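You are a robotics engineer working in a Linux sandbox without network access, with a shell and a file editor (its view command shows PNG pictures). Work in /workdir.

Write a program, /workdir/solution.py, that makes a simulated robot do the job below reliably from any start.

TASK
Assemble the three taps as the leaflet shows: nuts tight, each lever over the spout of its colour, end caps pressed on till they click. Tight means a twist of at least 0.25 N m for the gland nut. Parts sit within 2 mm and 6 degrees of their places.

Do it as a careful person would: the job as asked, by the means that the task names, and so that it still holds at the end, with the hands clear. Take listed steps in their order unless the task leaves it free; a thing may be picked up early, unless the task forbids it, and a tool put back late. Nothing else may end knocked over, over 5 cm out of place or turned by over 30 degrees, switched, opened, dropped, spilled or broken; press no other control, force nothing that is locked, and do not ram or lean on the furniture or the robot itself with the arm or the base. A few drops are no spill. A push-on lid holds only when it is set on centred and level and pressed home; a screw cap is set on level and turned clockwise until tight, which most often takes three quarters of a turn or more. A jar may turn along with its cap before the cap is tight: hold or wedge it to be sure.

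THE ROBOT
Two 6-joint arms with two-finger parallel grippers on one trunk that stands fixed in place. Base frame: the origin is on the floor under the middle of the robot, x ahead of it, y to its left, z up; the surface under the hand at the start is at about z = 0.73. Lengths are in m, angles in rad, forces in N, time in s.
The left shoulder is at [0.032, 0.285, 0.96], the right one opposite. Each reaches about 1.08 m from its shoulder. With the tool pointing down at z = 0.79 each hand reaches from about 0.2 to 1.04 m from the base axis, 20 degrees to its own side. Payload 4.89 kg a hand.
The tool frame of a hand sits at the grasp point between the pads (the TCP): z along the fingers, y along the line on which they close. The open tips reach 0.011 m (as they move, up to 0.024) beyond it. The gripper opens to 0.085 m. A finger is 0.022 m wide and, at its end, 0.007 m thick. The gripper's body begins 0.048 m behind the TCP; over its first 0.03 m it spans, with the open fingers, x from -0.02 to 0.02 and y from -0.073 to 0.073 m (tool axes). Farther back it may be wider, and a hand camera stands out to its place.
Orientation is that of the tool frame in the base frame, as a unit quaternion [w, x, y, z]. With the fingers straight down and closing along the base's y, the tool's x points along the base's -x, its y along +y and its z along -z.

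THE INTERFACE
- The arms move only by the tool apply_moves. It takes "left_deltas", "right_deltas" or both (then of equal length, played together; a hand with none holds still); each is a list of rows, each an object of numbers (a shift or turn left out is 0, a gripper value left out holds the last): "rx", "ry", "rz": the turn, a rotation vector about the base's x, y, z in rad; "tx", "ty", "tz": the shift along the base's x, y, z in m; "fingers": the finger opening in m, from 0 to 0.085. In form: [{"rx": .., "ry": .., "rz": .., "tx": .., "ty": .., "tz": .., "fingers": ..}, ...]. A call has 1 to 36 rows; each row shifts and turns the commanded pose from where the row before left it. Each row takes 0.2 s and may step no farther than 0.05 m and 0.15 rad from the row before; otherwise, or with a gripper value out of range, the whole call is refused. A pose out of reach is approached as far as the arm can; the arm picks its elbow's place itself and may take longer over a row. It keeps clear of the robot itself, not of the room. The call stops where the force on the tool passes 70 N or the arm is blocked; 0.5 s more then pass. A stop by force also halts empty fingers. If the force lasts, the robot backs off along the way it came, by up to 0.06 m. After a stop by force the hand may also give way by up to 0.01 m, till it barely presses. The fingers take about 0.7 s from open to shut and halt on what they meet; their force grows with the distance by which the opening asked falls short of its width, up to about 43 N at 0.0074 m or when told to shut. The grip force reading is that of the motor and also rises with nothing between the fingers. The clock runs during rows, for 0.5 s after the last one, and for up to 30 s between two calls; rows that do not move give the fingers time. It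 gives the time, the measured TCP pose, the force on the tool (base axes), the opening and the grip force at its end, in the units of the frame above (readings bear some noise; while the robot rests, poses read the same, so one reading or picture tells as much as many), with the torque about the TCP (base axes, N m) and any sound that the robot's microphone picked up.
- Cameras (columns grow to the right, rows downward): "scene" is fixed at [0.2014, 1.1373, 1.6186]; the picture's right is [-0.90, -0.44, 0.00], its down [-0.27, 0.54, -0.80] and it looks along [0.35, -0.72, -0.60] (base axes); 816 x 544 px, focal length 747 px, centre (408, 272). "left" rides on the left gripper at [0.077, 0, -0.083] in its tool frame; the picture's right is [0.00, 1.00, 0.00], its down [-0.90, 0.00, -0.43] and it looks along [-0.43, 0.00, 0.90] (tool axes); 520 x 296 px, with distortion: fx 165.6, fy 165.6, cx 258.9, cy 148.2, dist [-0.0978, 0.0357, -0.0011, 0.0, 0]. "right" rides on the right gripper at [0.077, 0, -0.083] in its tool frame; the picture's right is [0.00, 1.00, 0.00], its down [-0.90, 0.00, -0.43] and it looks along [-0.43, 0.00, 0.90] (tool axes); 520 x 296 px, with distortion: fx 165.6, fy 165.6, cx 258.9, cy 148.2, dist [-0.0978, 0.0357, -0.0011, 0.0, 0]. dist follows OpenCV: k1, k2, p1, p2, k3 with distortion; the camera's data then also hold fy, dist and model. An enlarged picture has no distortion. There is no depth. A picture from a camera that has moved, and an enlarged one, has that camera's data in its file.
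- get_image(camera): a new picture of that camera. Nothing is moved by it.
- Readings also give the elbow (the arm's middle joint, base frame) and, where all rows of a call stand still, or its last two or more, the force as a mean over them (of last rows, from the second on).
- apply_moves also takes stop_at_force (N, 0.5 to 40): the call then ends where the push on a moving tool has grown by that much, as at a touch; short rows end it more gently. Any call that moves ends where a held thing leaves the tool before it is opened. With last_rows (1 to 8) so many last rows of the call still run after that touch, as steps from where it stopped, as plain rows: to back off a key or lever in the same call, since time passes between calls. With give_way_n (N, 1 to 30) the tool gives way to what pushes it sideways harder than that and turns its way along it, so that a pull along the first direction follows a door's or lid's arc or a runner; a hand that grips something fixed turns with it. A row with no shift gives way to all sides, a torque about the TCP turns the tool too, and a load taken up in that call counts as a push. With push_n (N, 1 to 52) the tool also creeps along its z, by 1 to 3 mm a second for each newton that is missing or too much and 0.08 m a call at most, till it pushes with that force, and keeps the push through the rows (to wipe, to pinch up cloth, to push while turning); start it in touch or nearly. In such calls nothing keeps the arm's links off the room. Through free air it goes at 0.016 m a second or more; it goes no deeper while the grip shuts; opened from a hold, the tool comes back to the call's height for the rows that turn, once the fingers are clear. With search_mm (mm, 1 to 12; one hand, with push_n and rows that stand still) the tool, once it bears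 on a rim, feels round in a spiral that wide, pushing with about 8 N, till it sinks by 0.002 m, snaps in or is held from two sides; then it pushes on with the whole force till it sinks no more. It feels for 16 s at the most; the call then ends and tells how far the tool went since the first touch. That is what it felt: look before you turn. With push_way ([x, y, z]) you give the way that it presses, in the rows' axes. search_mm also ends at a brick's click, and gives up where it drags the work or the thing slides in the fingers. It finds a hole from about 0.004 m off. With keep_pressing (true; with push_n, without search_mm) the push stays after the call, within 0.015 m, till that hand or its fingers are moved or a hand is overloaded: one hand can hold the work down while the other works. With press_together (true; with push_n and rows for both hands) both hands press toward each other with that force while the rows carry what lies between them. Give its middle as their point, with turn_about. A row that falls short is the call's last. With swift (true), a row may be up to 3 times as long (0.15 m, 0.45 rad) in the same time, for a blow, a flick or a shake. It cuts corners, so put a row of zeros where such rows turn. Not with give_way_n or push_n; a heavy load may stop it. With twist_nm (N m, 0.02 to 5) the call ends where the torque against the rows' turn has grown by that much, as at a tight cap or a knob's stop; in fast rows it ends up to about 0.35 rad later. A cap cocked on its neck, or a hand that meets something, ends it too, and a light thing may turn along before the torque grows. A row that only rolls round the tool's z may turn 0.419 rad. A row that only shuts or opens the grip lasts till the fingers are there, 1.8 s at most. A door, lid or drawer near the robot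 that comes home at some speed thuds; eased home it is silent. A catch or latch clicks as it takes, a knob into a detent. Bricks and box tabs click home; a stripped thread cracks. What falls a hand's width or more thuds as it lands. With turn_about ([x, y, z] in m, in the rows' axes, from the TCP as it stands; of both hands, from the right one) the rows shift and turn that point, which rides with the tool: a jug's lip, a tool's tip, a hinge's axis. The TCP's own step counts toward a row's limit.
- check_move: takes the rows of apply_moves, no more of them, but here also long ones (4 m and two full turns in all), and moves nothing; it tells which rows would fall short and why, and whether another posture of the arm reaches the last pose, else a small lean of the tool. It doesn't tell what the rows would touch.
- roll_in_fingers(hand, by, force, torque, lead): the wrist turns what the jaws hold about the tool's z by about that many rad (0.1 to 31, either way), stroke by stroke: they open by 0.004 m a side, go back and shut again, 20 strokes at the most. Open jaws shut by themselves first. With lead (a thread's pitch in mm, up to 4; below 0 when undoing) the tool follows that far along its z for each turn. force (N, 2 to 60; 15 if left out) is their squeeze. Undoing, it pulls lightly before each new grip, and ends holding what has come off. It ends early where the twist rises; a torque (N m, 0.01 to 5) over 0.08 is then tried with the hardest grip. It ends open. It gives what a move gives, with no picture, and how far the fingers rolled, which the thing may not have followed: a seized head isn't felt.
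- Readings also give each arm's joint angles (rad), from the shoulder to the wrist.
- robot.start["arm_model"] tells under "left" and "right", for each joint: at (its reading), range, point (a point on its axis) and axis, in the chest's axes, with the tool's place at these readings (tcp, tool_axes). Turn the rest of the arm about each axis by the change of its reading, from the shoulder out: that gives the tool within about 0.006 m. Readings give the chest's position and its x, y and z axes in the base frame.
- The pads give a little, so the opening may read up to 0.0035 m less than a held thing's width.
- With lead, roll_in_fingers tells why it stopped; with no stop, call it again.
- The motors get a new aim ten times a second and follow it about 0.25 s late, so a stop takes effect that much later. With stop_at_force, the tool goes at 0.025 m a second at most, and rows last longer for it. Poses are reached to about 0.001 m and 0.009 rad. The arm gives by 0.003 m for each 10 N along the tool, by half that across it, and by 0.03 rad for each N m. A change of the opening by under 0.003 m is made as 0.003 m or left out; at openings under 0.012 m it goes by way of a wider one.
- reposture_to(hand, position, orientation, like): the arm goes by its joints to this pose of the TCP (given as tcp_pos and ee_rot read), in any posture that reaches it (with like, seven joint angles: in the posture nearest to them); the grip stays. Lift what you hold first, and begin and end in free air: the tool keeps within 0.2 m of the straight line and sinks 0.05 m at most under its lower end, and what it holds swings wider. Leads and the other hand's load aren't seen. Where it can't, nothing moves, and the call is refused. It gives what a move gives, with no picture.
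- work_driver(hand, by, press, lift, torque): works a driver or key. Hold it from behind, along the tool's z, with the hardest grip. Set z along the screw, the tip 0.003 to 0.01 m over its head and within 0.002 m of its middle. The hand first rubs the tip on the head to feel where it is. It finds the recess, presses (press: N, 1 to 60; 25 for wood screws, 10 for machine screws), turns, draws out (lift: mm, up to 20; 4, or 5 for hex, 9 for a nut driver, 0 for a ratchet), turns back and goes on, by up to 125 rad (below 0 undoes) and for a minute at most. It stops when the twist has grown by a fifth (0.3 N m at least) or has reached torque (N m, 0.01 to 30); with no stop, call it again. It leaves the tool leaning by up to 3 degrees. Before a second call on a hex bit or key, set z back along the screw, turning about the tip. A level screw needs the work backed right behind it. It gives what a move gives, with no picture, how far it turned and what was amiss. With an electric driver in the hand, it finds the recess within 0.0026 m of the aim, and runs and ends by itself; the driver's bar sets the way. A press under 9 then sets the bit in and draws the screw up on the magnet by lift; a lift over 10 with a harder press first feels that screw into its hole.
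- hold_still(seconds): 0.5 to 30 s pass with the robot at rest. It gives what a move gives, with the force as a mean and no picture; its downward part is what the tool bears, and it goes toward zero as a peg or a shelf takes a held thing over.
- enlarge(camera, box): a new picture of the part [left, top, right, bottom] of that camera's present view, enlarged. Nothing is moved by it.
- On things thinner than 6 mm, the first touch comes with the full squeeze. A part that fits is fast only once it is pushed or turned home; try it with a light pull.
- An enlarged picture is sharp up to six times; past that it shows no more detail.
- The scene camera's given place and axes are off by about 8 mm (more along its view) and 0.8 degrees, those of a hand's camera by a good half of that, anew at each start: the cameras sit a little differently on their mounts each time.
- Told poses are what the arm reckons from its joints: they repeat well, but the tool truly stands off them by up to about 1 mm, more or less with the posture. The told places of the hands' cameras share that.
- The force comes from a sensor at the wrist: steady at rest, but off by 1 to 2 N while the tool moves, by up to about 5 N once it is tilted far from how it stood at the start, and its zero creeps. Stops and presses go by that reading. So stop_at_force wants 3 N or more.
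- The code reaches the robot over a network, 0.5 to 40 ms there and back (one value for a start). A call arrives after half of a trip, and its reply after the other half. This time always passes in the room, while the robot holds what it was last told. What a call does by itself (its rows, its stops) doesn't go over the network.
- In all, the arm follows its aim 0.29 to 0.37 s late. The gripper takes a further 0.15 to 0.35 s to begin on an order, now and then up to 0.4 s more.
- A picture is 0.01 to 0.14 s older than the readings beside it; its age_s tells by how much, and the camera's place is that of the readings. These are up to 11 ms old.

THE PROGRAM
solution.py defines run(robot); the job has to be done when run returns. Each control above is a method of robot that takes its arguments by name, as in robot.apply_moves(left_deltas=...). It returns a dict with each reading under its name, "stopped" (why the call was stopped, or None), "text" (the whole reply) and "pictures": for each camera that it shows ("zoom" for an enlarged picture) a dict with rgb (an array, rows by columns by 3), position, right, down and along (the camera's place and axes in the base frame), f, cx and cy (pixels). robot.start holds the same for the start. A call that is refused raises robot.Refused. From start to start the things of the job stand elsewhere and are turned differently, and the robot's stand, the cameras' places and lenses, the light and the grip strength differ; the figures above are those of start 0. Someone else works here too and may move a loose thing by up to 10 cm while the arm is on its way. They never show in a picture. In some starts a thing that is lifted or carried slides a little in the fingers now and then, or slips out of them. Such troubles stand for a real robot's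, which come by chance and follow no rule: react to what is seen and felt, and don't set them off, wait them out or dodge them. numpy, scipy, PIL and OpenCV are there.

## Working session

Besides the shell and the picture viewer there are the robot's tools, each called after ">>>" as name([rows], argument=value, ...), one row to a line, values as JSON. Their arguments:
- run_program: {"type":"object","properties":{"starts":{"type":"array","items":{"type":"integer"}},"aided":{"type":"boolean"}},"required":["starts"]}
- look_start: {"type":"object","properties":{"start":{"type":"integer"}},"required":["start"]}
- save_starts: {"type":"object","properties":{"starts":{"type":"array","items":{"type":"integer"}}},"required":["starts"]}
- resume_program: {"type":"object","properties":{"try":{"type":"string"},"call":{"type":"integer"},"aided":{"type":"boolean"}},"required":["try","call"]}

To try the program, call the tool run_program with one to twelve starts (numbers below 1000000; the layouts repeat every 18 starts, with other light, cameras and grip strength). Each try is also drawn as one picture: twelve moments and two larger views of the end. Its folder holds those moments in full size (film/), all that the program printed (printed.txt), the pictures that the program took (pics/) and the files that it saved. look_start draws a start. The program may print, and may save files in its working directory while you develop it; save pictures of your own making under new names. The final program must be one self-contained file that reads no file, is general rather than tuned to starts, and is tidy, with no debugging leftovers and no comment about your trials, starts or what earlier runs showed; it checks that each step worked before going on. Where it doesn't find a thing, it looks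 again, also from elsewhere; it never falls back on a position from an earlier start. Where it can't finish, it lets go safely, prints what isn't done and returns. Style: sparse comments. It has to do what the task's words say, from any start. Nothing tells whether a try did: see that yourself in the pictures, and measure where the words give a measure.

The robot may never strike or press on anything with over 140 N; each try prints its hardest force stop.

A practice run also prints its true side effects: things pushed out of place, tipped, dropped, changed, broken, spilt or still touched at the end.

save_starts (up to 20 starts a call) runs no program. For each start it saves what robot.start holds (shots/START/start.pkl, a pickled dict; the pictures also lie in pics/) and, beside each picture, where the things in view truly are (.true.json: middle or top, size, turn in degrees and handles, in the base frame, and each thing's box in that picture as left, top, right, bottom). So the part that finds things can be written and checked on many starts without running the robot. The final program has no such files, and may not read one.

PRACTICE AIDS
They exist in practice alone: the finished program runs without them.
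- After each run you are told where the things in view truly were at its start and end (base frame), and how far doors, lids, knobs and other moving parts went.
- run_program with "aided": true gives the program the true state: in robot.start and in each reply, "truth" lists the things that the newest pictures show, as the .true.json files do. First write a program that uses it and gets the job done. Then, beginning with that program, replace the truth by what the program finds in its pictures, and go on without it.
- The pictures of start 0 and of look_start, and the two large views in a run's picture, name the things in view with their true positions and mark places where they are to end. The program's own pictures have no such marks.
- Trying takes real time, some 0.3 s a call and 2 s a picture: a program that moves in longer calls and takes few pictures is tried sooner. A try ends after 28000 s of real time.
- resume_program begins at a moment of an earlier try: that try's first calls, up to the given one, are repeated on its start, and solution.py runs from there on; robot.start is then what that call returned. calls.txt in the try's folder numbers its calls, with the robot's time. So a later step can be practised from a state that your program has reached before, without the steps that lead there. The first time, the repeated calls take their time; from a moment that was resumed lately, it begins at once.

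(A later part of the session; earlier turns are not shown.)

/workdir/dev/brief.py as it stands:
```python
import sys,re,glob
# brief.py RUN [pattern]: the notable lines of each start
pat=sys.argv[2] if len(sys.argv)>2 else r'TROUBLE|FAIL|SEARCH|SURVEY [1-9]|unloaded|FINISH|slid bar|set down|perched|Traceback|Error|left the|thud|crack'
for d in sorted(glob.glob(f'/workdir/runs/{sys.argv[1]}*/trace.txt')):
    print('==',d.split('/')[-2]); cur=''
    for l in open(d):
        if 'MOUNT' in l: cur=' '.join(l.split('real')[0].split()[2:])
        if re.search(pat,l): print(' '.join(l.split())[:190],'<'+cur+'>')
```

>>> run_program(starts=[219,216,220,224,217,226,229,230,232,233,222,227])

```text
start 219: the program ran to its end; ended at 2173 s after 880 calls; force stops 0; side effects: none; picture: runs/027_start219/film.png
truly, at the start (base frame, m): tap bar middle [0.725, 0.19, 0.782], turned -90.0 degrees; tap cartridge middle [0.846, 0.389, 0.774], turned -114.0 degrees; sealing ring middle [0.852, 0.295, 0.742], turned -88.0 degrees; chrome collar middle [0.827, -0.006, 0.743], turned -14.0 degrees; white lever middle [0.701, -0.105, 0.745], turned -90.0 degrees; tap cartridge middle [0.84, 0.456, 0.774], turned -147.0 degrees; sealing ring middle [0.749, 0.412, 0.742], turned -20.0 degrees; chrome collar middle [0.717, -0.269, 0.743], turned 1.0 degrees; orange lever middle [0.741, -0.198, 0.745], turned -30.0 degrees; tap cartridge middle [0.784, 0.727, 0.742], turned -15.0 degrees; sealing ring middle [0.687, 0.589, 0.742], turned -147.0 degrees; chrome collar middle [0.808, -0.263, 0.743], turned 140.0 degrees; blue lever middle [0.851, 0.184, 0.745], turned 124.0 degrees; gland nut middle [0.506, 0.085, 0.74], turned -142.0 degrees; end cap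 middle [0.628, 0.007, 0.743], turned 93.0 degrees; gland nut middle [0.512, 0.31, 0.745], turned 16.0 degrees
truly, at the end (base frame, m): tap bar middle [0.725, 0.19, 0.782], turned -90.0 degrees; tap cartridge middle [0.74, 0.191, 0.836], turned -91.0 degrees; sealing ring middle [0.741, 0.095, 0.83], turned -95.0 degrees; chrome collar middle [0.74, 0.285, 0.843], turned 1.0 degrees; white lever middle [0.721, 0.286, 0.857], turned -94.0 degrees; chrome collar middle [0.698, 0.12, 0.755], turned -90.0 degrees; orange lever middle [0.721, 0.191, 0.857], turned -91.0 degrees; tap cartridge middle [0.74, 0.095, 0.836], turned -92.0 degrees; sealing ring middle [0.74, 0.285, 0.83], turned -172.0 degrees; chrome collar middle [0.741, 0.19, 0.843], turned 174.0 degrees; blue lever middle [0.851, 0.184, 0.745], turned 124.0 degrees; gland nut middle [0.74, 0.19, 0.828], turned -175.0 degrees; end cap middle [0.74, 0.285, 0.87], turned 137.0 degrees; gland nut middle [0.74, 0.095, 0.828], turned -25.0 degrees; end cap middle [0.74, 0.191, 0.87], turned -65.0 degrees; gland nut middle [0.74, 0.285, 0.828], turned -33.0 degrees
Tap 3: the collar cannot be taken where it lies.
Not done on tap 3: collar, lever, end cap.

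start 216: the program ran to its end; ended at 1691 s after 763 calls; force stops 0; side effects: none; picture: runs/027_start216/film.png
truly, at the start (base frame, m): tap bar middle [0.739, 0.136, 0.782], turned -70.0 degrees; tap cartridge middle [0.778, 0.352, 0.774], turned 159.0 degrees; sealing ring middle [0.889, 0.269, 0.742], turned 49.0 degrees; chrome collar middle [0.75, -0.073, 0.743], turned -93.0 degrees; white lever middle [0.715, -0.173, 0.745], turned -80.0 degrees; tap cartridge middle [0.932, 0.405, 0.774], turned -155.0 degrees; sealing ring middle [0.807, 0.575, 0.742], turned 37.0 degrees; chrome collar middle [0.892, -0.141, 0.743], turned -53.0 degrees; orange lever middle [0.704, -0.25, 0.745], turned 27.0 degrees; tap cartridge middle [0.853, 0.484, 0.774], turned 80.0 degrees; sealing ring middle [0.728, 0.555, 0.742], turned 85.0 degrees; chrome collar middle [0.887, -0.33, 0.743], turned -47.0 degrees; blue lever middle [0.908, -0.032, 0.745], turned 3.0 degrees; gland nut middle [0.594, 0.383, 0.748], turned -46.0 degrees; end cap middle [0.645, -0.079, 0.743], turned -91.0 degrees; gland nut middle [0.661, 0.475, 0.748], turned -104.0 degrees
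truly, at the end (base frame, m): tap bar middle [0.739, 0.135, 0.782], turned -70.0 degrees; tap cartridge middle [0.721, 0.23, 0.836], turned 108.0 degrees; sealing ring middle [0.784, 0.051, 0.83], turned 21.0 degrees; chrome collar middle [0.72, 0.229, 0.843], turned -59.0 degrees; white lever middle [0.703, 0.224, 0.856], turned -72.0 degrees; sealing ring middle [0.753, 0.14, 0.83], turned 0.0 degrees; chrome collar middle [0.752, 0.141, 0.843], turned -11.0 degrees; orange lever middle [0.734, 0.135, 0.857], turned -74.0 degrees; tap cartridge middle [0.753, 0.14, 0.836], turned 106.0 degrees; sealing ring middle [0.721, 0.23, 0.83], turned 50.0 degrees; chrome collar middle [0.784, 0.051, 0.844], turned -129.0 degrees; blue lever middle [0.766, 0.046, 0.857], turned -71.0 degrees; gland nut middle [0.785, 0.051, 0.828], turned -52.0 degrees; end cap middle [0.721, 0.229, 0.871], turned -66.0 degrees; gland nut middle [0.72, 0.23, 0.828], turned -162.0 degrees; end cap middle [0.753, 0.14, 0.87], turned 28.0 degrees

start 220: the program ran to its end; ended at 1427 s after 635 calls; force stops 0; side effects: none; picture: runs/027_start220/film.png
truly, at the start (base frame, m): tap bar middle [0.725, 0.245, 0.782], turned -89.0 degrees; tap cartridge middle [0.82, 0.45, 0.774], turned -86.0 degrees; sealing ring middle [0.739, 0.454, 0.742], turned 122.0 degrees; chrome collar middle [0.846, 0.037, 0.743], turned -175.0 degrees; white lever middle [0.726, -0.049, 0.745], turned -92.0 degrees; tap cartridge middle [0.871, 0.56, 0.774], turned -9.0 degrees; sealing ring middle [0.655, 0.634, 0.742], turned -37.0 degrees; chrome collar middle [0.876, -0.135, 0.743], turned 87.0 degrees; orange lever middle [0.733, -0.219, 0.744], turned -102.0 degrees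; tap cartridge middle [0.872, 0.467, 0.774], turned -168.0 degrees; sealing ring middle [0.792, 0.573, 0.742], turned 43.0 degrees; chrome collar middle [0.75, -0.111, 0.743], turned 37.0 degrees; blue lever middle [0.681, 0.034, 0.745], turned -88.0 degrees; gland nut middle [0.517, 0.357, 0.746], turned 31.0 degrees; end cap middle [0.601, 0.027, 0.743], turned -89.0 degrees; gland nut middle [0.589, 0.399, 0.748], turned 140.0 degrees
truly, at the end (base frame, m): tap bar middle [0.725, 0.245, 0.782], turned -89.0 degrees; tap cartridge middle [0.737, 0.34, 0.836], turned -89.0 degrees; sealing ring middle [0.741, 0.244, 0.83], turned 165.0 degrees; chrome collar middle [0.74, 0.245, 0.843], turned 173.0 degrees; white lever middle [0.718, 0.34, 0.857], turned -89.0 degrees; tap cartridge middle [0.743, 0.15, 0.836], turned -90.0 degrees; sealing ring middle [0.737, 0.34, 0.83], turned -62.0 degrees; chrome collar middle [0.742, 0.15, 0.843], turned 98.0 degrees; orange lever middle [0.721, 0.245, 0.857], turned -92.0 degrees; tap cartridge middle [0.741, 0.245, 0.836], turned 88.0 degrees; sealing ring middle [0.743, 0.149, 0.83], turned -2.0 degrees; chrome collar middle [0.738, 0.34, 0.843], turned 83.0 degrees; blue lever middle [0.724, 0.15, 0.857], turned -89.0 degrees; gland nut middle [0.74, 0.245, 0.828], turned -56.0 degrees; end cap middle [0.743, 0.15, 0.87], turned -83.0 degrees; gland nut middle [0.738, 0.34, 0.828], turned 84.0 degrees

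start 224: the program ran to its end; ended at 1435 s after 640 calls; force stops 0; side effects: none; picture: runs/027_start224/film.png
truly, at the start (base frame, m): tap bar middle [0.777, 0.189, 0.782], turned -91.0 degrees; tap cartridge middle [0.894, 0.247, 0.774], turned 152.0 degrees; sealing ring middle [0.824, 0.407, 0.742], turned -158.0 degrees; chrome collar middle [0.879, 0.032, 0.743], turned 118.0 degrees; white lever middle [0.771, -0.094, 0.745], turned -158.0 degrees; tap cartridge middle [0.927, 0.496, 0.774], turned -177.0 degrees; sealing ring middle [0.918, 0.299, 0.742], turned 51.0 degrees; chrome collar middle [0.911, 0.112, 0.743], turned 53.0 degrees; orange lever middle [0.895, -0.231, 0.745], turned 100.0 degrees; tap cartridge middle [0.734, 0.459, 0.774], turned -127.0 degrees; sealing ring middle [0.799, 0.594, 0.742], turned 49.0 degrees; chrome collar middle [0.752, -0.281, 0.741], turned 25.0 degrees; blue lever middle [0.799, -0.022, 0.745], turned -105.0 degrees; gland nut middle [0.627, 0.112, 0.748], turned 13.0 degrees; end cap middle [0.674, 0.055, 0.743], turned -15.0 degrees; gland nut middle [0.615, 0.286, 0.748], turned -77.0 degrees
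truly, at the end (base frame, m): tap bar middle [0.777, 0.189, 0.782], turned -91.0 degrees; tap cartridge middle [0.791, 0.189, 0.836], turned 88.0 degrees; chrome collar middle [0.791, 0.188, 0.844], turned 71.0 degrees; white lever middle [0.774, 0.284, 0.857], turned -92.0 degrees; chrome collar middle [0.793, 0.283, 0.843], turned 82.0 degrees; orange lever middle [0.772, 0.189, 0.857], turned -92.0 degrees; tap cartridge middle [0.794, 0.283, 0.836], turned -92.0 degrees; sealing ring middle [0.794, 0.283, 0.83], turned 25.0 degrees; chrome collar middle [0.788, 0.094, 0.843], turned -9.0 degrees; blue lever middle [0.77, 0.094, 0.857], turned -91.0 degrees; gland nut middle [0.789, 0.094, 0.828], turned -41.0 degrees; end cap middle [0.794, 0.283, 0.87], turned -12.0 degrees; gland nut middle [0.794, 0.284, 0.828], turned -112.0 degrees; end cap middle [0.789, 0.094, 0.87], turned -77.0 degrees; gland nut middle [0.792, 0.189, 0.828], turned 82.0 degrees; end cap middle [0.791, 0.189, 0.87], turned 79.0 degrees

start 217: the program ran to its end; ended at 1459 s after 640 calls; force stops 0; side effects: none; picture: runs/027_start217/film.png
truly, at the start (base frame, m): tap bar middle [0.808, 0.14, 0.782], turned -91.0 degrees; tap cartridge middle [0.92, 0.173, 0.774], turned -162.0 degrees; sealing ring middle [0.788, 0.355, 0.742], turned -91.0 degrees; chrome collar middle [0.922, 0.104, 0.743], turned -108.0 degrees; white lever middle [0.768, -0.141, 0.745], turned -16.0 degrees; tap cartridge middle [0.936, 0.546, 0.774], turned 54.0 degrees; sealing ring middle [0.76, 0.49, 0.742], turned -167.0 degrees; chrome collar middle [0.946, -0.3, 0.743], turned 156.0 degrees; orange lever middle [0.814, -0.286, 0.745], turned -48.0 degrees; tap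 cartridge middle [0.855, 0.492, 0.774], turned -167.0 degrees; sealing ring middle [0.962, 0.446, 0.742], turned -140.0 degrees; chrome collar middle [0.858, -0.082, 0.743], turned 106.0 degrees; blue lever middle [0.78, -0.074, 0.745], turned -91.0 degrees; gland nut middle [0.648, 0.308, 0.748], turned -116.0 degrees; end cap middle [0.67, -0.051, 0.743], turned 13.0 degrees; gland nut middle [0.696, 0.228, 0.748], turned -92.0 degrees
truly, at the end (base frame, m): tap bar middle [0.808, 0.14, 0.782], turned -91.0 degrees; tap cartridge middle [0.821, 0.045, 0.836], turned -94.0 degrees; chrome collar middle [0.824, 0.235, 0.843], turned -34.0 degrees; white lever middle [0.806, 0.237, 0.857], turned -94.0 degrees; sealing ring middle [0.825, 0.235, 0.83], turned 165.0 degrees; chrome collar middle [0.82, 0.046, 0.843], turned -167.0 degrees; orange lever middle [0.804, 0.141, 0.857], turned -91.0 degrees; tap cartridge middle [0.825, 0.235, 0.836], turned 86.0 degrees; chrome collar middle [0.823, 0.141, 0.844], turned 158.0 degrees; blue lever middle [0.801, 0.047, 0.857], turned -94.0 degrees; gland nut middle [0.823, 0.14, 0.828], turned -111.0 degrees; end cap middle [0.825, 0.235, 0.87], turned 54.0 degrees; gland nut middle [0.821, 0.045, 0.828], turned -158.0 degrees; end cap middle [0.824, 0.14, 0.87], turned -77.0 degrees; gland nut middle [0.825, 0.235, 0.828], turned -164.0 degrees; end cap middle [0.821, 0.045, 0.87], turned -76.0 degrees

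start 226: the program ran to its end; ended at 1433 s after 612 calls; force stops 0; side effects: none; picture: runs/027_start226/film.png
truly, at the start (base frame, m): tap bar middle [0.77, 0.221, 0.782], turned -91.0 degrees; tap cartridge middle [0.883, 0.355, 0.774], turned -79.0 degrees; sealing ring middle [0.87, 0.3, 0.742], turned -39.0 degrees; chrome collar middle [0.899, 0.067, 0.743], turned 74.0 degrees; white lever middle [0.714, -0.09, 0.745], turned 46.0 degrees; tap cartridge middle [0.829, 0.57, 0.774], turned -5.0 degrees; sealing ring middle [0.773, 0.665, 0.742], turned -76.0 degrees; chrome collar middle [0.737, -0.217, 0.743], turned 179.0 degrees; orange lever middle [0.74, -0.153, 0.745], turned -91.0 degrees; tap cartridge middle [0.734, 0.534, 0.774], turned 34.0 degrees; sealing ring middle [0.905, 0.665, 0.742], turned -57.0 degrees; chrome collar middle [0.856, -0.204, 0.743], turned 119.0 degrees; blue lever middle [0.884, 0.157, 0.745], turned -41.0 degrees; gland nut middle [0.577, 0.291, 0.748], turned 22.0 degrees; end cap middle [0.649, 0.026, 0.743], turned 91.0 degrees; gland nut middle [0.663, 0.304, 0.748], turned -68.0 degrees
truly, at the end (base frame, m): tap bar middle [0.77, 0.221, 0.782], turned -91.0 degrees; tap cartridge middle [0.783, 0.127, 0.836], turned -92.0 degrees; chrome collar middle [0.785, 0.316, 0.843], turned 104.0 degrees; white lever middle [0.767, 0.317, 0.857], turned -95.0 degrees; sealing ring middle [0.786, 0.316, 0.83], turned -103.0 degrees; chrome collar middle [0.784, 0.221, 0.844], turned -123.0 degrees; orange lever middle [0.765, 0.222, 0.857], turned -92.0 degrees; tap cartridge middle [0.786, 0.316, 0.836], turned 85.0 degrees; sealing ring middle [0.782, 0.127, 0.83], turned -107.0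 degrees; chrome collar middle [0.782, 0.126, 0.843], turned 142.0 degrees; blue lever middle [0.764, 0.127, 0.857], turned -92.0 degrees; gland nut middle [0.786, 0.316, 0.828], turned -24.0 degrees; end cap middle [0.786, 0.316, 0.87], turned 124.0 degrees; gland nut middle [0.783, 0.126, 0.828], turned -135.0 degrees; end cap middle [0.783, 0.127, 0.87], turned -76.0 degrees; gland nut middle [0.785, 0.221, 0.828], turned -153.0 degrees

start 229: the program ran to its end; ended at 1427 s after 645 calls; force stops 0; side effects: none; picture: runs/027_start229/film.png
truly, at the start (base frame, m): tap bar middle [0.759, 0.239, 0.782], turned -96.0 degrees; tap cartridge middle [0.852, 0.449, 0.774], turned -120.0 degrees; sealing ring middle [0.742, 0.452, 0.742], turned 57.0 degrees; chrome collar middle [0.857, 0.021, 0.743], turned -134.0 degrees; white lever middle [0.729, -0.053, 0.745], turned 48.0 degrees; tap cartridge middle [0.727, 0.525, 0.774], turned 19.0 degrees; sealing ring middle [0.864, 0.524, 0.742], turned -90.0 degrees; chrome collar middle [0.836, -0.095, 0.743], turned 162.0 degrees; orange lever middle [0.847, -0.205, 0.745], turned 175.0 degrees; tap cartridge middle [0.715, 0.589, 0.774], turned 31.0 degrees; sealing ring middle [0.686, 0.688, 0.742], turned -61.0 degrees; chrome collar middle [0.703, -0.195, 0.743], turned -14.0 degrees; blue lever middle [0.701, 0.025, 0.745], turned -90.0 degrees; gland nut middle [0.509, 0.259, 0.744], turned -96.0 degrees; end cap middle [0.619, 0.077, 0.743], turned 39.0 degrees; gland nut middle [0.545, 0.386, 0.748], turned -61.0 degrees
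truly, at the end (base frame, m): tap bar middle [0.759, 0.239, 0.782], turned -96.0 degrees; sealing ring middle [0.774, 0.237, 0.83], turned 48.0 degrees; chrome collar middle [0.785, 0.332, 0.843], turned -110.0 degrees; white lever middle [0.766, 0.334, 0.857], turned -97.0 degrees; tap cartridge middle [0.785, 0.331, 0.836], turned 83.0 degrees; chrome collar middle [0.764, 0.143, 0.843], turned 175.0 degrees; orange lever middle [0.755, 0.24, 0.857], turned -101.0 degrees; tap cartridge middle [0.774, 0.237, 0.836], turned 80.0 degrees; sealing ring middle [0.785, 0.331, 0.83], turned -100.0 degrees; chrome collar middle [0.774, 0.237, 0.843], turned 25.0 degrees; blue lever middle [0.745, 0.145, 0.857], turned -97.0 degrees; gland nut middle [0.785, 0.332, 0.828], turned -153.0 degrees; end cap middle [0.785, 0.331, 0.87], turned 63.0 degrees; gland nut middle [0.774, 0.237, 0.828], turned -117.0 degrees; end cap middle [0.774, 0.237, 0.87], turned -51.0 degrees; gland nut middle [0.764, 0.143, 0.828], turned -156.0 degrees

start 230: the program ran to its end; ended at 1425 s after 623 calls; force stops 0; side effects: none; picture: runs/027_start230/film.png
truly, at the start (base frame, m): tap bar middle [0.779, 0.196, 0.782], turned -89.0 degrees; tap cartridge middle [0.699, 0.388, 0.774], turned 170.0 degrees; sealing ring middle [0.872, 0.348, 0.742], turned 7.0 degrees; chrome collar middle [0.901, 0.208, 0.743], turned 11.0 degrees; white lever middle [0.758, -0.099, 0.745], turned -89.0 degrees; tap cartridge middle [0.893, 0.418, 0.774], turned 86.0 degrees; sealing ring middle [0.82, 0.48, 0.742], turned -151.0 degrees; chrome collar middle [0.94, -0.147, 0.743], turned 82.0 degrees; orange lever middle [0.718, -0.215, 0.745], turned 157.0 degrees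; tap cartridge middle [0.928, 0.514, 0.774], turned 149.0 degrees; sealing ring middle [0.73, 0.472, 0.742], turned -37.0 degrees; chrome collar middle [0.801, -0.199, 0.743], turned -122.0 degrees; blue lever middle [0.757, -0.02, 0.745], turned -89.0 degrees; gland nut middle [0.682, 0.195, 0.748], turned 3.0 degrees; end cap middle [0.672, -0.004, 0.743], turned -103.0 degrees; gland nut middle [0.618, 0.66, 0.747], turned 99.0 degrees
truly, at the end (base frame, m): tap bar middle [0.779, 0.196, 0.782], turned -90.0 degrees; tap cartridge middle [0.792, 0.29, 0.836], turned 90.0 degrees; sealing ring middle [0.795, 0.101, 0.83], turned -43.0 degrees; chrome collar middle [0.792, 0.29, 0.844], turned 41.0 degrees; white lever middle [0.773, 0.29, 0.857], turned -89.0 degrees; tap cartridge middle [0.793, 0.196, 0.836], turned 90.0 degrees; chrome collar middle [0.795, 0.101, 0.843], turned 141.0 degrees; orange lever middle [0.774, 0.196, 0.857], turned -90.0 degrees; sealing ring middle [0.792, 0.29, 0.83], turned -60.0 degrees; chrome collar middle [0.793, 0.196, 0.844], turned -93.0 degrees; blue lever middle [0.775, 0.101, 0.857], turned -93.0 degrees; gland nut middle [0.794, 0.196, 0.828], turned 3.0 degrees; end cap middle [0.792, 0.29, 0.87], turned -53.0 degrees; gland nut middle [0.794, 0.101, 0.828], turned -81.0 degrees; end cap middle [0.793, 0.196, 0.87], turned -74.0 degrees; gland nut middle [0.793, 0.291, 0.828], turned 73.0 degrees

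start 232: the program ran to its end; ended at 1642 s after 703 calls; force stops 0; side effects: none; picture: runs/027_start232/film.png
truly, at the start (base frame, m): tap bar middle [0.823, 0.192, 0.782], turned -91.0 degrees; tap cartridge middle [0.951, 0.185, 0.774], turned -34.0 degrees; sealing ring middle [0.848, 0.398, 0.742], turned -149.0 degrees; chrome collar middle [0.746, -0.021, 0.743], turned -92.0 degrees; white lever middle [0.82, -0.112, 0.745], turned -66.0 degrees; tap cartridge middle [0.949, 0.481, 0.774], turned -129.0 degrees; sealing ring middle [0.863, 0.617, 0.742], turned 102.0 degrees; chrome collar middle [0.919, -0.127, 0.743], turned 3.0 degrees; orange lever middle [0.836, -0.249, 0.745], turned -151.0 degrees; tap cartridge middle [0.93, 0.586, 0.774], turned -57.0 degrees; sealing ring middle [0.745, 0.542, 0.742], turned -67.0 degrees; chrome collar middle [0.919, -0.218, 0.743], turned -113.0 degrees; blue lever middle [0.94, 0.037, 0.745], turned 94.0 degrees; gland nut middle [0.694, 0.177, 0.748], turned -156.0 degrees; end cap middle [0.688, -0.02, 0.743], turned -91.0 degrees; gland nut middle [0.672, 0.576, 0.748], turned -6.0 degrees
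truly, at the end (base frame, m): tap bar middle [0.823, 0.192, 0.782], turned -91.0 degrees; tap cartridge middle [0.835, 0.097, 0.836], turned -91.0 degrees; sealing ring middle [0.837, 0.191, 0.83], turned -103.0 degrees; chrome collar middle [0.84, 0.287, 0.843], turned -62.0 degrees; white lever middle [0.82, 0.287, 0.857], turned -93.0 degrees; sealing ring middle [0.836, 0.097, 0.83], turned 57.0 degrees; chrome collar middle [0.837, 0.191, 0.843], turned -12.0 degrees; orange lever middle [0.818, 0.191, 0.857], turned -89.0 degrees; sealing ring middle [0.84, 0.287, 0.83], turned -85.0 degrees; chrome collar middle [0.835, 0.097, 0.843], turned -91.0 degrees; blue lever middle [0.816, 0.097, 0.857], turned -90.0 degrees; gland nut middle [0.836, 0.097, 0.828], turned 123.0 degrees; end cap middle [0.839, 0.287, 0.87], turned -57.0 degrees; gland nut middle [0.838, 0.192, 0.828], turned -106.0 degrees; end cap middle [0.838, 0.191, 0.87], turned -78.0 degrees; gland nut middle [0.84, 0.287, 0.828], turned -122.0 degrees

start 233: the program ran to its end; ended at 1426 s after 643 calls; force stops 0; side effects: none; picture: runs/027_start233/film.png
truly, at the start (base frame, m): tap bar middle [0.799, 0.193, 0.782], turned -95.0 degrees; tap cartridge middle [0.907, 0.219, 0.774], turned -139.0 degrees; sealing ring middle [0.913, 0.282, 0.742], turned 23.0 degrees; chrome collar middle [0.914, 0.092, 0.743], turned -67.0 degrees; white lever middle [0.756, -0.084, 0.745], turned -49.0 degrees; tap cartridge middle [0.826, 0.651, 0.774], turned 44.0 degrees; sealing ring middle [0.773, 0.423, 0.742], turned -92.0 degrees; chrome collar middle [0.768, -0.273, 0.742], turned 12.0 degrees; orange lever middle [0.884, -0.238, 0.745], turned -49.0 degrees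; tap cartridge middle [0.862, 0.584, 0.774], turned -122.0 degrees; sealing ring middle [0.965, 0.353, 0.742], turned 13.0 degrees; chrome collar middle [0.91, -0.118, 0.743], turned -91.0 degrees; blue lever middle [0.758, -0.02, 0.745], turned -95.0 degrees; gland nut middle [0.683, 0.383, 0.748], turned 14.0 degrees; end cap middle [0.683, 0.063, 0.743], turned -13.0 degrees; gland nut middle [0.618, 0.442, 0.747], turned -79.0 degrees
truly, at the end (base frame, m): tap bar middle [0.8, 0.193, 0.782], turned -95.0 degrees; tap cartridge middle [0.807, 0.097, 0.836], turned -94.0 degrees; sealing ring middle [0.815, 0.191, 0.83], turned 59.0 degrees; chrome collar middle [0.822, 0.285, 0.843], turned -111.0 degrees; white lever middle [0.803, 0.288, 0.857], turned -98.0 degrees; tap cartridge middle [0.822, 0.286, 0.836], turned 82.0 degrees; sealing ring middle [0.822, 0.286, 0.83], turned -100.0 degrees; chrome collar middle [0.807, 0.098, 0.843], turned 49.0 degrees; orange lever middle [0.795, 0.193, 0.857], turned -95.0 degrees; tap cartridge middle [0.814, 0.191, 0.836], turned -95.0 degrees; sealing ring middle [0.808, 0.097, 0.83], turned -8.0 degrees; chrome collar middle [0.814, 0.192, 0.843], turned -44.0 degrees; blue lever middle [0.788, 0.099, 0.857], turned -95.0 degrees; gland nut middle [0.822, 0.286, 0.828], turned -48.0 degrees; end cap middle [0.822, 0.286, 0.87], turned -3.0 degrees; gland nut middle [0.807, 0.097, 0.828], turned -178.0 degrees

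start 222: the program ran to its end; ended at 1657 s after 745 calls; force stops 0; side effects: none; picture: runs/027_start222/film.png
truly, at the start (base frame, m): tap bar middle [0.849, 0.084, 0.782], turned -3.0 degrees; tap cartridge middle [0.823, 0.355, 0.774], turned -17.0 degrees; sealing ring middle [0.978, 0.402, 0.742], turned -148.0 degrees; chrome collar middle [0.937, -0.021, 0.743], turned -91.0 degrees; white lever middle [0.796, -0.116, 0.745], turned -125.0 degrees; tap cartridge middle [1.007, 0.578, 0.774], turned 88.0 degrees; sealing ring middle [0.861, 0.632, 0.742], turned -145.0 degrees; chrome collar middle [0.873, -0.088, 0.743], turned -100.0 degrees; orange lever middle [0.918, -0.229, 0.745], turned -4.0 degrees; tap cartridge middle [0.918, 0.533, 0.774], turned 27.0 degrees; sealing ring middle [0.866, 0.546, 0.742], turned 76.0 degrees; chrome collar middle [1.014, -0.081, 0.743], turned -111.0 degrees; blue lever middle [0.904, 0.215, 0.745], turned 170.0 degrees; gland nut middle [0.766, 0.287, 0.748], turned 65.0 degrees; end cap middle [0.688, 0.198, 0.743], turned 173.0 degrees; gland nut middle [0.713, 0.476, 0.748], turned -48.0 degrees
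truly, at the end (base frame, m): tap bar middle [0.792, 0.105, 0.781], turned 1.0 degrees; tap cartridge middle [0.696, 0.118, 0.834], turned 0.0 degrees; sealing ring middle [0.885, 0.122, 0.83], turned -180.0 degrees; chrome collar middle [0.791, 0.119, 0.843], turned -92.0 degrees; white lever middle [0.695, 0.099, 0.855], turned -1.0 degrees; sealing ring middle [0.791, 0.119, 0.829], turned 172.0 degrees; chrome collar middle [0.695, 0.118, 0.842], turned -90.0 degrees; orange lever middle [0.791, 0.1, 0.856], turned 1.0 degrees; chrome collar middle [0.885, 0.121, 0.843], turned -88.0 degrees; blue lever middle [0.886, 0.103, 0.857], turned 3.0 degrees; gland nut middle [0.886, 0.121, 0.828], turned 70.0 degrees; end cap middle [0.695, 0.118, 0.868], turned -122.0 degrees; gland nut middle [0.696, 0.118, 0.826], turned -126.0 degrees; end cap middle [0.791, 0.119, 0.869], turned -19.0 degrees; gland nut middle [0.791, 0.12, 0.827], turned 145.0 degrees; end cap middle [0.885, 0.121, 0.87], turned 162.0 degrees

start 227: the program ran to its end; ended at 1576 s after 700 calls; force stops 0; side effects: none; picture: runs/027_start227/film.png
truly, at the start (base frame, m): tap bar middle [0.82, 0.289, 0.782], turned 4.0 degrees; tap cartridge middle [0.94, 0.405, 0.774], turned -90.0 degrees; sealing ring middle [0.847, 0.121, 0.742], turned 57.0 degrees; chrome collar middle [0.999, -0.03, 0.743], turned -84.0 degrees; white lever middle [0.851, -0.105, 0.745], turned -90.0 degrees; tap cartridge middle [0.984, 0.419, 0.774], turned 45.0 degrees; sealing ring middle [0.992, 0.491, 0.742], turned -116.0 degrees; chrome collar middle [0.82, -0.234, 0.743], turned -87.0 degrees; orange lever middle [0.937, -0.226, 0.745], turned 59.0 degrees; tap cartridge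 middle [0.873, 0.421, 0.774], turned 135.0 degrees; sealing ring middle [1.034, 0.441, 0.74], turned -84.0 degrees; chrome collar middle [0.983, -0.14, 0.743], turned 168.0 degrees; blue lever middle [0.851, -0.002, 0.745], turned 147.0 degrees; gland nut middle [0.69, 0.411, 0.748], turned 110.0 degrees; end cap middle [0.77, 0.096, 0.743], turned -79.0 degrees; gland nut middle [0.759, 0.58, 0.748], turned -93.0 degrees
truly, at the end (base frame, m): tap bar middle [0.82, 0.289, 0.782], turned 4.0 degrees; tap cartridge middle [0.819, 0.304, 0.836], turned -173.0 degrees; sealing ring middle [0.725, 0.297, 0.83], turned 76.0 degrees; chrome collar middle [0.818, 0.304, 0.844], turned -33.0 degrees; white lever middle [0.725, 0.278, 0.857], turned 3.0 degrees; tap cartridge middle [0.914, 0.311, 0.836], turned 2.0 degrees; chrome collar middle [0.724, 0.297, 0.844], turned -22.0 degrees; orange lever middle [0.82, 0.285, 0.857], turned 5.0 degrees; tap cartridge middle [0.724, 0.297, 0.836], turned -176.0 degrees; chrome collar middle [0.913, 0.311, 0.844], turned -142.0 degrees; blue lever middle [0.914, 0.292, 0.857], turned 1.0 degrees; gland nut middle [0.724, 0.297, 0.828], turned 148.0 degrees; end cap middle [0.724, 0.297, 0.87], turned -58.0 degrees; gland nut middle [0.914, 0.311, 0.828], turned -149.0 degrees; end cap middle [0.914, 0.311, 0.87], turned -41.0 degrees; gland nut middle [0.819, 0.304, 0.828], turned -43.0 degrees
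```

```bash
cd /workdir && python3 dev/brief.py 027 'TROUBLE|measured.*FAIL|SURVEY [1-9]|unloaded|slid bar|perched|Traceback|Error|thud|crack' | cut -c1-150 | sed 's/; the commanded pose is now the measured one//; s/the left arm was stopped: //; s/TROUBLE //'
```

```text
== 027_start216
1093 Trouble('the collar is not in the hand as it was') <collar 2>
1098 unloaded [630.1 8. 799.2] <collar 2>
1400 move foot [-0.4 0.2 90.8] F [-0.4 -0.6 0.2] o 0.0 g 20 ['heard: thud', 'stopped in row 14 (left hand): the held thing left the tool; the commande
1400 Trouble('stopped in row 14 (left hand): the held thing left the tool; the commanded pose is now the measured on
1404 unloaded [781.6 52.2 942.2] <end cap 2>
1444 measured end cap [ 957.5 -156.1 739.5] tilt175 yaw-0 s0.07 w0.03 sh1.14 [0.01, 0.13] moved 17.8 FAIL <end cap 2>
1444 Missing('the end cap is not where it was', array([ 1. , -0.1, 0.7])) <end cap 2>
1456 Missing('the end cap cannot be taken where it lies', array([0.8, 0.1, 0.7])) <end cap 2>
1503 measured end cap [777.2 154.9 749. ] tilt2 yaw180 s0.30 w-0.05 sh0.66 [0.32, 0.22] moved 7.7 FAIL <end cap 2>
1503 Missing('the end cap is not where it was', array([0.8, 0.2, 0.8])) <end cap 2>
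1510 SURVEY 1 <end cap 2>
== 027_start217
397 Trouble('the sealing ring is not in the hand as it was') <sealing ring 2>
402 unloaded [963.8 445.9 774.3] <sealing ring 2>
== 027_start219
825 measured gland nut [503.1 313. 739.3] tilt24 yaw0 s0.13 w0.05 sh1.22 [0.08, 0.13] moved 9.2 FAIL <gland nut 2>
825 Missing('the gland nut is not where it was', array([0.5, 0.3, 0.7])) <gland nut 2>
1105 move z 916.3 F [-0.1 0.8 0. ] o 0.0 g 18 ['heard: thud', 'stopped in row 14 (left hand): the held thing left the tool; the commanded pose is now 
1105 Trouble('stopped in row 14 (left hand): the held thing left the tool; the commanded pose is now the measured on
1110 unloaded [726.4 165.2 941.2] <collar 1>
1258 Missing('the collar cannot be taken where it lies', array([0.7, 0.1, 0.8])) <collar 2>
1286 Missing('the collar cannot be taken where it lies', array([0.7, 0.1, 0.8])) <collar 2>
1315 Missing('the collar cannot be taken where it lies', array([0.7, 0.1, 0.8])) <collar 2>
1382 measured collar [753.8 98.4 748.6] tilt18 yaw-1 s0.42 w-0.08 sh0.62 [0.29] moved 12.7 FAIL <collar 2>
1382 Missing('the collar is not where it was', array([0.8, 0.1, 0.8])) <collar 2>
1390 SURVEY 1 <collar 2>
1496 measured collar [620.5 650.2 752.6] tilt97 yaw90 s0.11 w0.04 sh1.06 [0.06, 0.1] moved 11.7 FAIL <collar 2>
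1496 Missing('the collar is not where it was', array([0.6, 0.7, 0.7])) <collar 2>
1510 Missing('the collar cannot be taken where it lies', array([0.7, 0.1, 0.8])) <collar 2>
1542 Missing('the collar cannot be taken where it lies', array([0.7, 0.1, 0.8])) <collar 2>
1597 measured collar [683.9 119.1 770.1] tilt85 yaw114 s0.37 w0.07 sh0.59 [0.15, 0.38] moved 17.0 FAIL <collar 2>
1597 Missing('the collar is not where it was', array([0.7, 0.1, 0.8])) <collar 2>
1602 SURVEY 2 <collar 2>
1671 Missing('the collar cannot be taken where it lies', array([0.7, 0.1, 0.8])) <collar 2>
1712 Missing('the collar cannot be taken where it lies', array([0.7, 0.1, 0.8])) <collar 2>
1750 Missing('the collar cannot be taken where it lies', array([0.7, 0.1, 0.8])) <collar 2>
1786 Missing('the collar cannot be taken where it lies', array([0.8, 0.3, 0.8])) <collar 2>
1817 SURVEY 3 <collar 2>
1885 Missing('the collar cannot be taken where it lies', array([0.7, 0.1, 0.8])) <collar 2>
== 027_start220
723 Missing('no further gland nut is to be seen') <gland nut 2>
727 SURVEY 1 <gland nut 2>
== 027_start222
250 slid bar [-61. 22.4 -0. ] [790.2 120.1 825.4] <cartridge 0>
== 027_start224
409 Trouble('the sealing ring is not in the hand as it was') <sealing ring 2>
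413 unloaded [917.5 300.2 774.4] <sealing ring 2>
== 027_start226
1258 move z 909.9 F [-0.6 1.8 -0.4] o 0.0 g 19 ['heard: thud', 'stopped in row 6 (left hand): the held thing left the tool; the commanded pose is now 
1258 Trouble('stopped in row 6 (left hand): the held thing left the tool
1262 unloaded [897.3 172.8 935.6] <lever 2>
== 027_start227
== 027_start229
726 Trouble('the gland nut is not in the hand as it was') <gland nut 2>
731 unloaded [619.9 659.2 809.4] <gland nut 2>
774 Trouble('stopped in row 5 (left hand): the held thing left the tool'
779 unloaded [694.3 393.1 914. ] <gland nut 2>
== 027_start230
591 measured gland nut [687.6 196.8 743.3] tilt17 yaw-1 s0.27 w0.29 sh1.56 [0.42, 0.03] moved 10.5 FAIL <gland nut 1>
591 Missing('the gland nut is not where it was', array([0.7, 0.2, 0.7])) <gland nut 1>
== 027_start232
1012 Trouble('the right arm was stopped: stopped in row 15 (right hand): the held thing left the tool; the commanded pose is now the measured 
1017 unloaded [690.9 74.4 800.1] <collar 1>
== 027_start233
1055 measured collar [ 772.1 -283.2 732.9] tilt18 yaw1 s0.21 w-0.09 sh0.85 [0.19, 0.11] moved 12.8 FAIL <collar 2>
1055 Missing('the collar is not where it was', array([ 0.8, -0.3, 0.7])) <collar 2>
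```

```bash
cd /workdir && awk '/MOUNT collar 2/{p=1} p' runs/027_start219/trace.txt | grep -v -E "^ +[0-9]+ +(cartridge|gland nut|sealing ring|lever|end cap) \[" | grep -v -E "collar \[.*s0\.[56]" | cut -c1-140 | head -50; ls runs/027_start219/film
```

```text
  1236 MOUNT collar 2  real 1598 cpu 184
  1258   measured collar [698.6 118.1 755.5] tilt180 yaw180 s0.93 w-0.14 sh0.87 [0.59, 0.71] moved 0.4 
  1258 TROUBLE Missing('the collar cannot be taken where it lies', array([0.7, 0.1, 0.8])) 
  1258 SEARCH [698.6 118.1 755.5] 0
  1286 parts: 12 mat [705.2 189.2] [349.8 918. ] leaflet [-230.  240.]
  1286      collar [698.  117.5 751.8] tilt179 yaw-0 s0.94 w-0.01 sh1.45
  1286      collar [756.2 220.5 765.4] tilt91 yaw-180 s0.71 w0.06 sh0.64
  1286 MOUNT collar 2  real 1650 cpu 208
  1286 TROUBLE Missing('the collar cannot be taken where it lies', array([0.7, 0.1, 0.8])) 
  1286 SEARCH [698.  117.5 751.8] 1
  1315 parts: 11 mat [705.2 189.2] [349.8 918. ] leaflet [-230.  240.]
  1315      collar [698.  117.5 751.8] tilt179 yaw-0 s0.84 w-0.01 sh1.45
  1315      collar [756.2 220.5 765.4] tilt91 yaw-180 s0.71 w0.06 sh0.64
  1315 MOUNT collar 2  real 1688 cpu 231
  1315 TROUBLE Missing('the collar cannot be taken where it lies', array([0.7, 0.1, 0.8])) 
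  1315 SEARCH [698.  117.5 751.8] 2
  1347 parts: 12 mat [705.2 189.2] [349.8 918. ] leaflet [-230.  240.]
  1347      collar [698.  117.5 751.8] tilt179 yaw-0 s0.74 w-0.01 sh1.45
  1347      collar [756.2 220.5 765.4] tilt91 yaw-180 s0.71 w0.06 sh0.64
  1347 MOUNT collar 2  real 1729 cpu 257
  1382   measured collar [753.8  98.4 748.6] tilt18 yaw-1 s0.42 w-0.08 sh0.62 [0.29] moved 12.7 FAIL
  1382 TROUBLE Missing('the collar is not where it was', array([0.8, 0.1, 0.8])) 
  1390   seated FAIL 2 off [-0.2 -1.4  8.1] rot [ 1.1 -0.1  0. ] s0.50 through -9.00
  1390 SURVEY 1
  1457 parts: 32 mat [705.6 188.9] [351.3 919.5] leaflet [-220.  250.]
  1457      collar [699.6 118.7 752. ] tilt180 yaw0 s1.06 w-0.07 sh1.22
  1457      collar [1209.   -45.8  735.7] tilt0 yaw-0 s0.92 w0.02 sh0.84
  1457      collar [630.1 656.9 749.9] tilt81 yaw-90 s0.73 w-0.06 sh1.01
  1457      collar [756.2 220.5 765.4] tilt91 yaw-180 s0.71 w0.06 sh0.64
  1457      collar [789.  197.8 765.9] tilt87 yaw-0 s0.70 w-0.01 sh0.83
  1457      collar [472.  373.9 749. ] tilt88 yaw-178 s0.70 w0.05 sh0.96
  1457 MOUNT collar 2  real 1886 cpu 352
  1496   measured collar [620.5 650.2 752.6] tilt97 yaw90 s0.11 w0.04 sh1.06 [0.06, 0.1] moved 11.7 FAIL
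  1496 TROUBLE Missing('the collar is not where it was', array([0.6, 0.7, 0.7])) 
  1496 SEARCH [630.1 656.9 749.9] 4
  1510 parts: 32 mat [705.6 188.9] [351.3 919.5] leaflet [-220.  250.]
  1510      collar [699.6 118.7 752. ] tilt180 yaw0 s1.06 w-0.07 sh1.22
  1510      collar [1209.   -45.8  735.7] tilt0 yaw-0 s0.92 w0.02 sh0.84
  1510      collar [756.2 220.5 765.4] tilt91 yaw-180 s0.71 w0.06 sh0.64
  1510      collar [789.  197.8 765.9] tilt87 yaw-0 s0.70 w-0.01 sh0.83
  1510      collar [472.  373.9 749. ] tilt88 yaw-178 s0.70 w0.05 sh0.96
  1510 MOUNT collar 2  real 1930 cpu 373
  1510 TROUBLE Missing('the collar cannot be taken where it lies', array([0.7, 0.1, 0.8])) 
  1510 SEARCH [699.6 118.7 752. ] 5
  1542 parts: 27 mat [705.6 188.9] [351.3 919.5] leaflet [-220.  250.]
  1542      collar [699.6 118.7 752. ] tilt180 yaw0 s0.96 w-0.07 sh1.22
  1542      collar [1209.   -45.8  735.7] tilt0 yaw-0 s0.92 w0.02 sh0.84
  1542      collar [756.2 220.5 765.4] tilt91 yaw-180 s0.71 w0.06 sh0.64
  1542      collar [472.  373.9 749. ] tilt88 yaw-178 s0.70 w0.05 sh0.96
  1542 MOUNT collar 2  real 1967 cpu 396
00_0s.png
01_38s.png
02_81s.png
03_217s.png
04_301s.png
05_422s.png
06_633s.png
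07_998s.png
08_1309s.png
09_1618s.png
10_1920s.png
11_2173s.png
```

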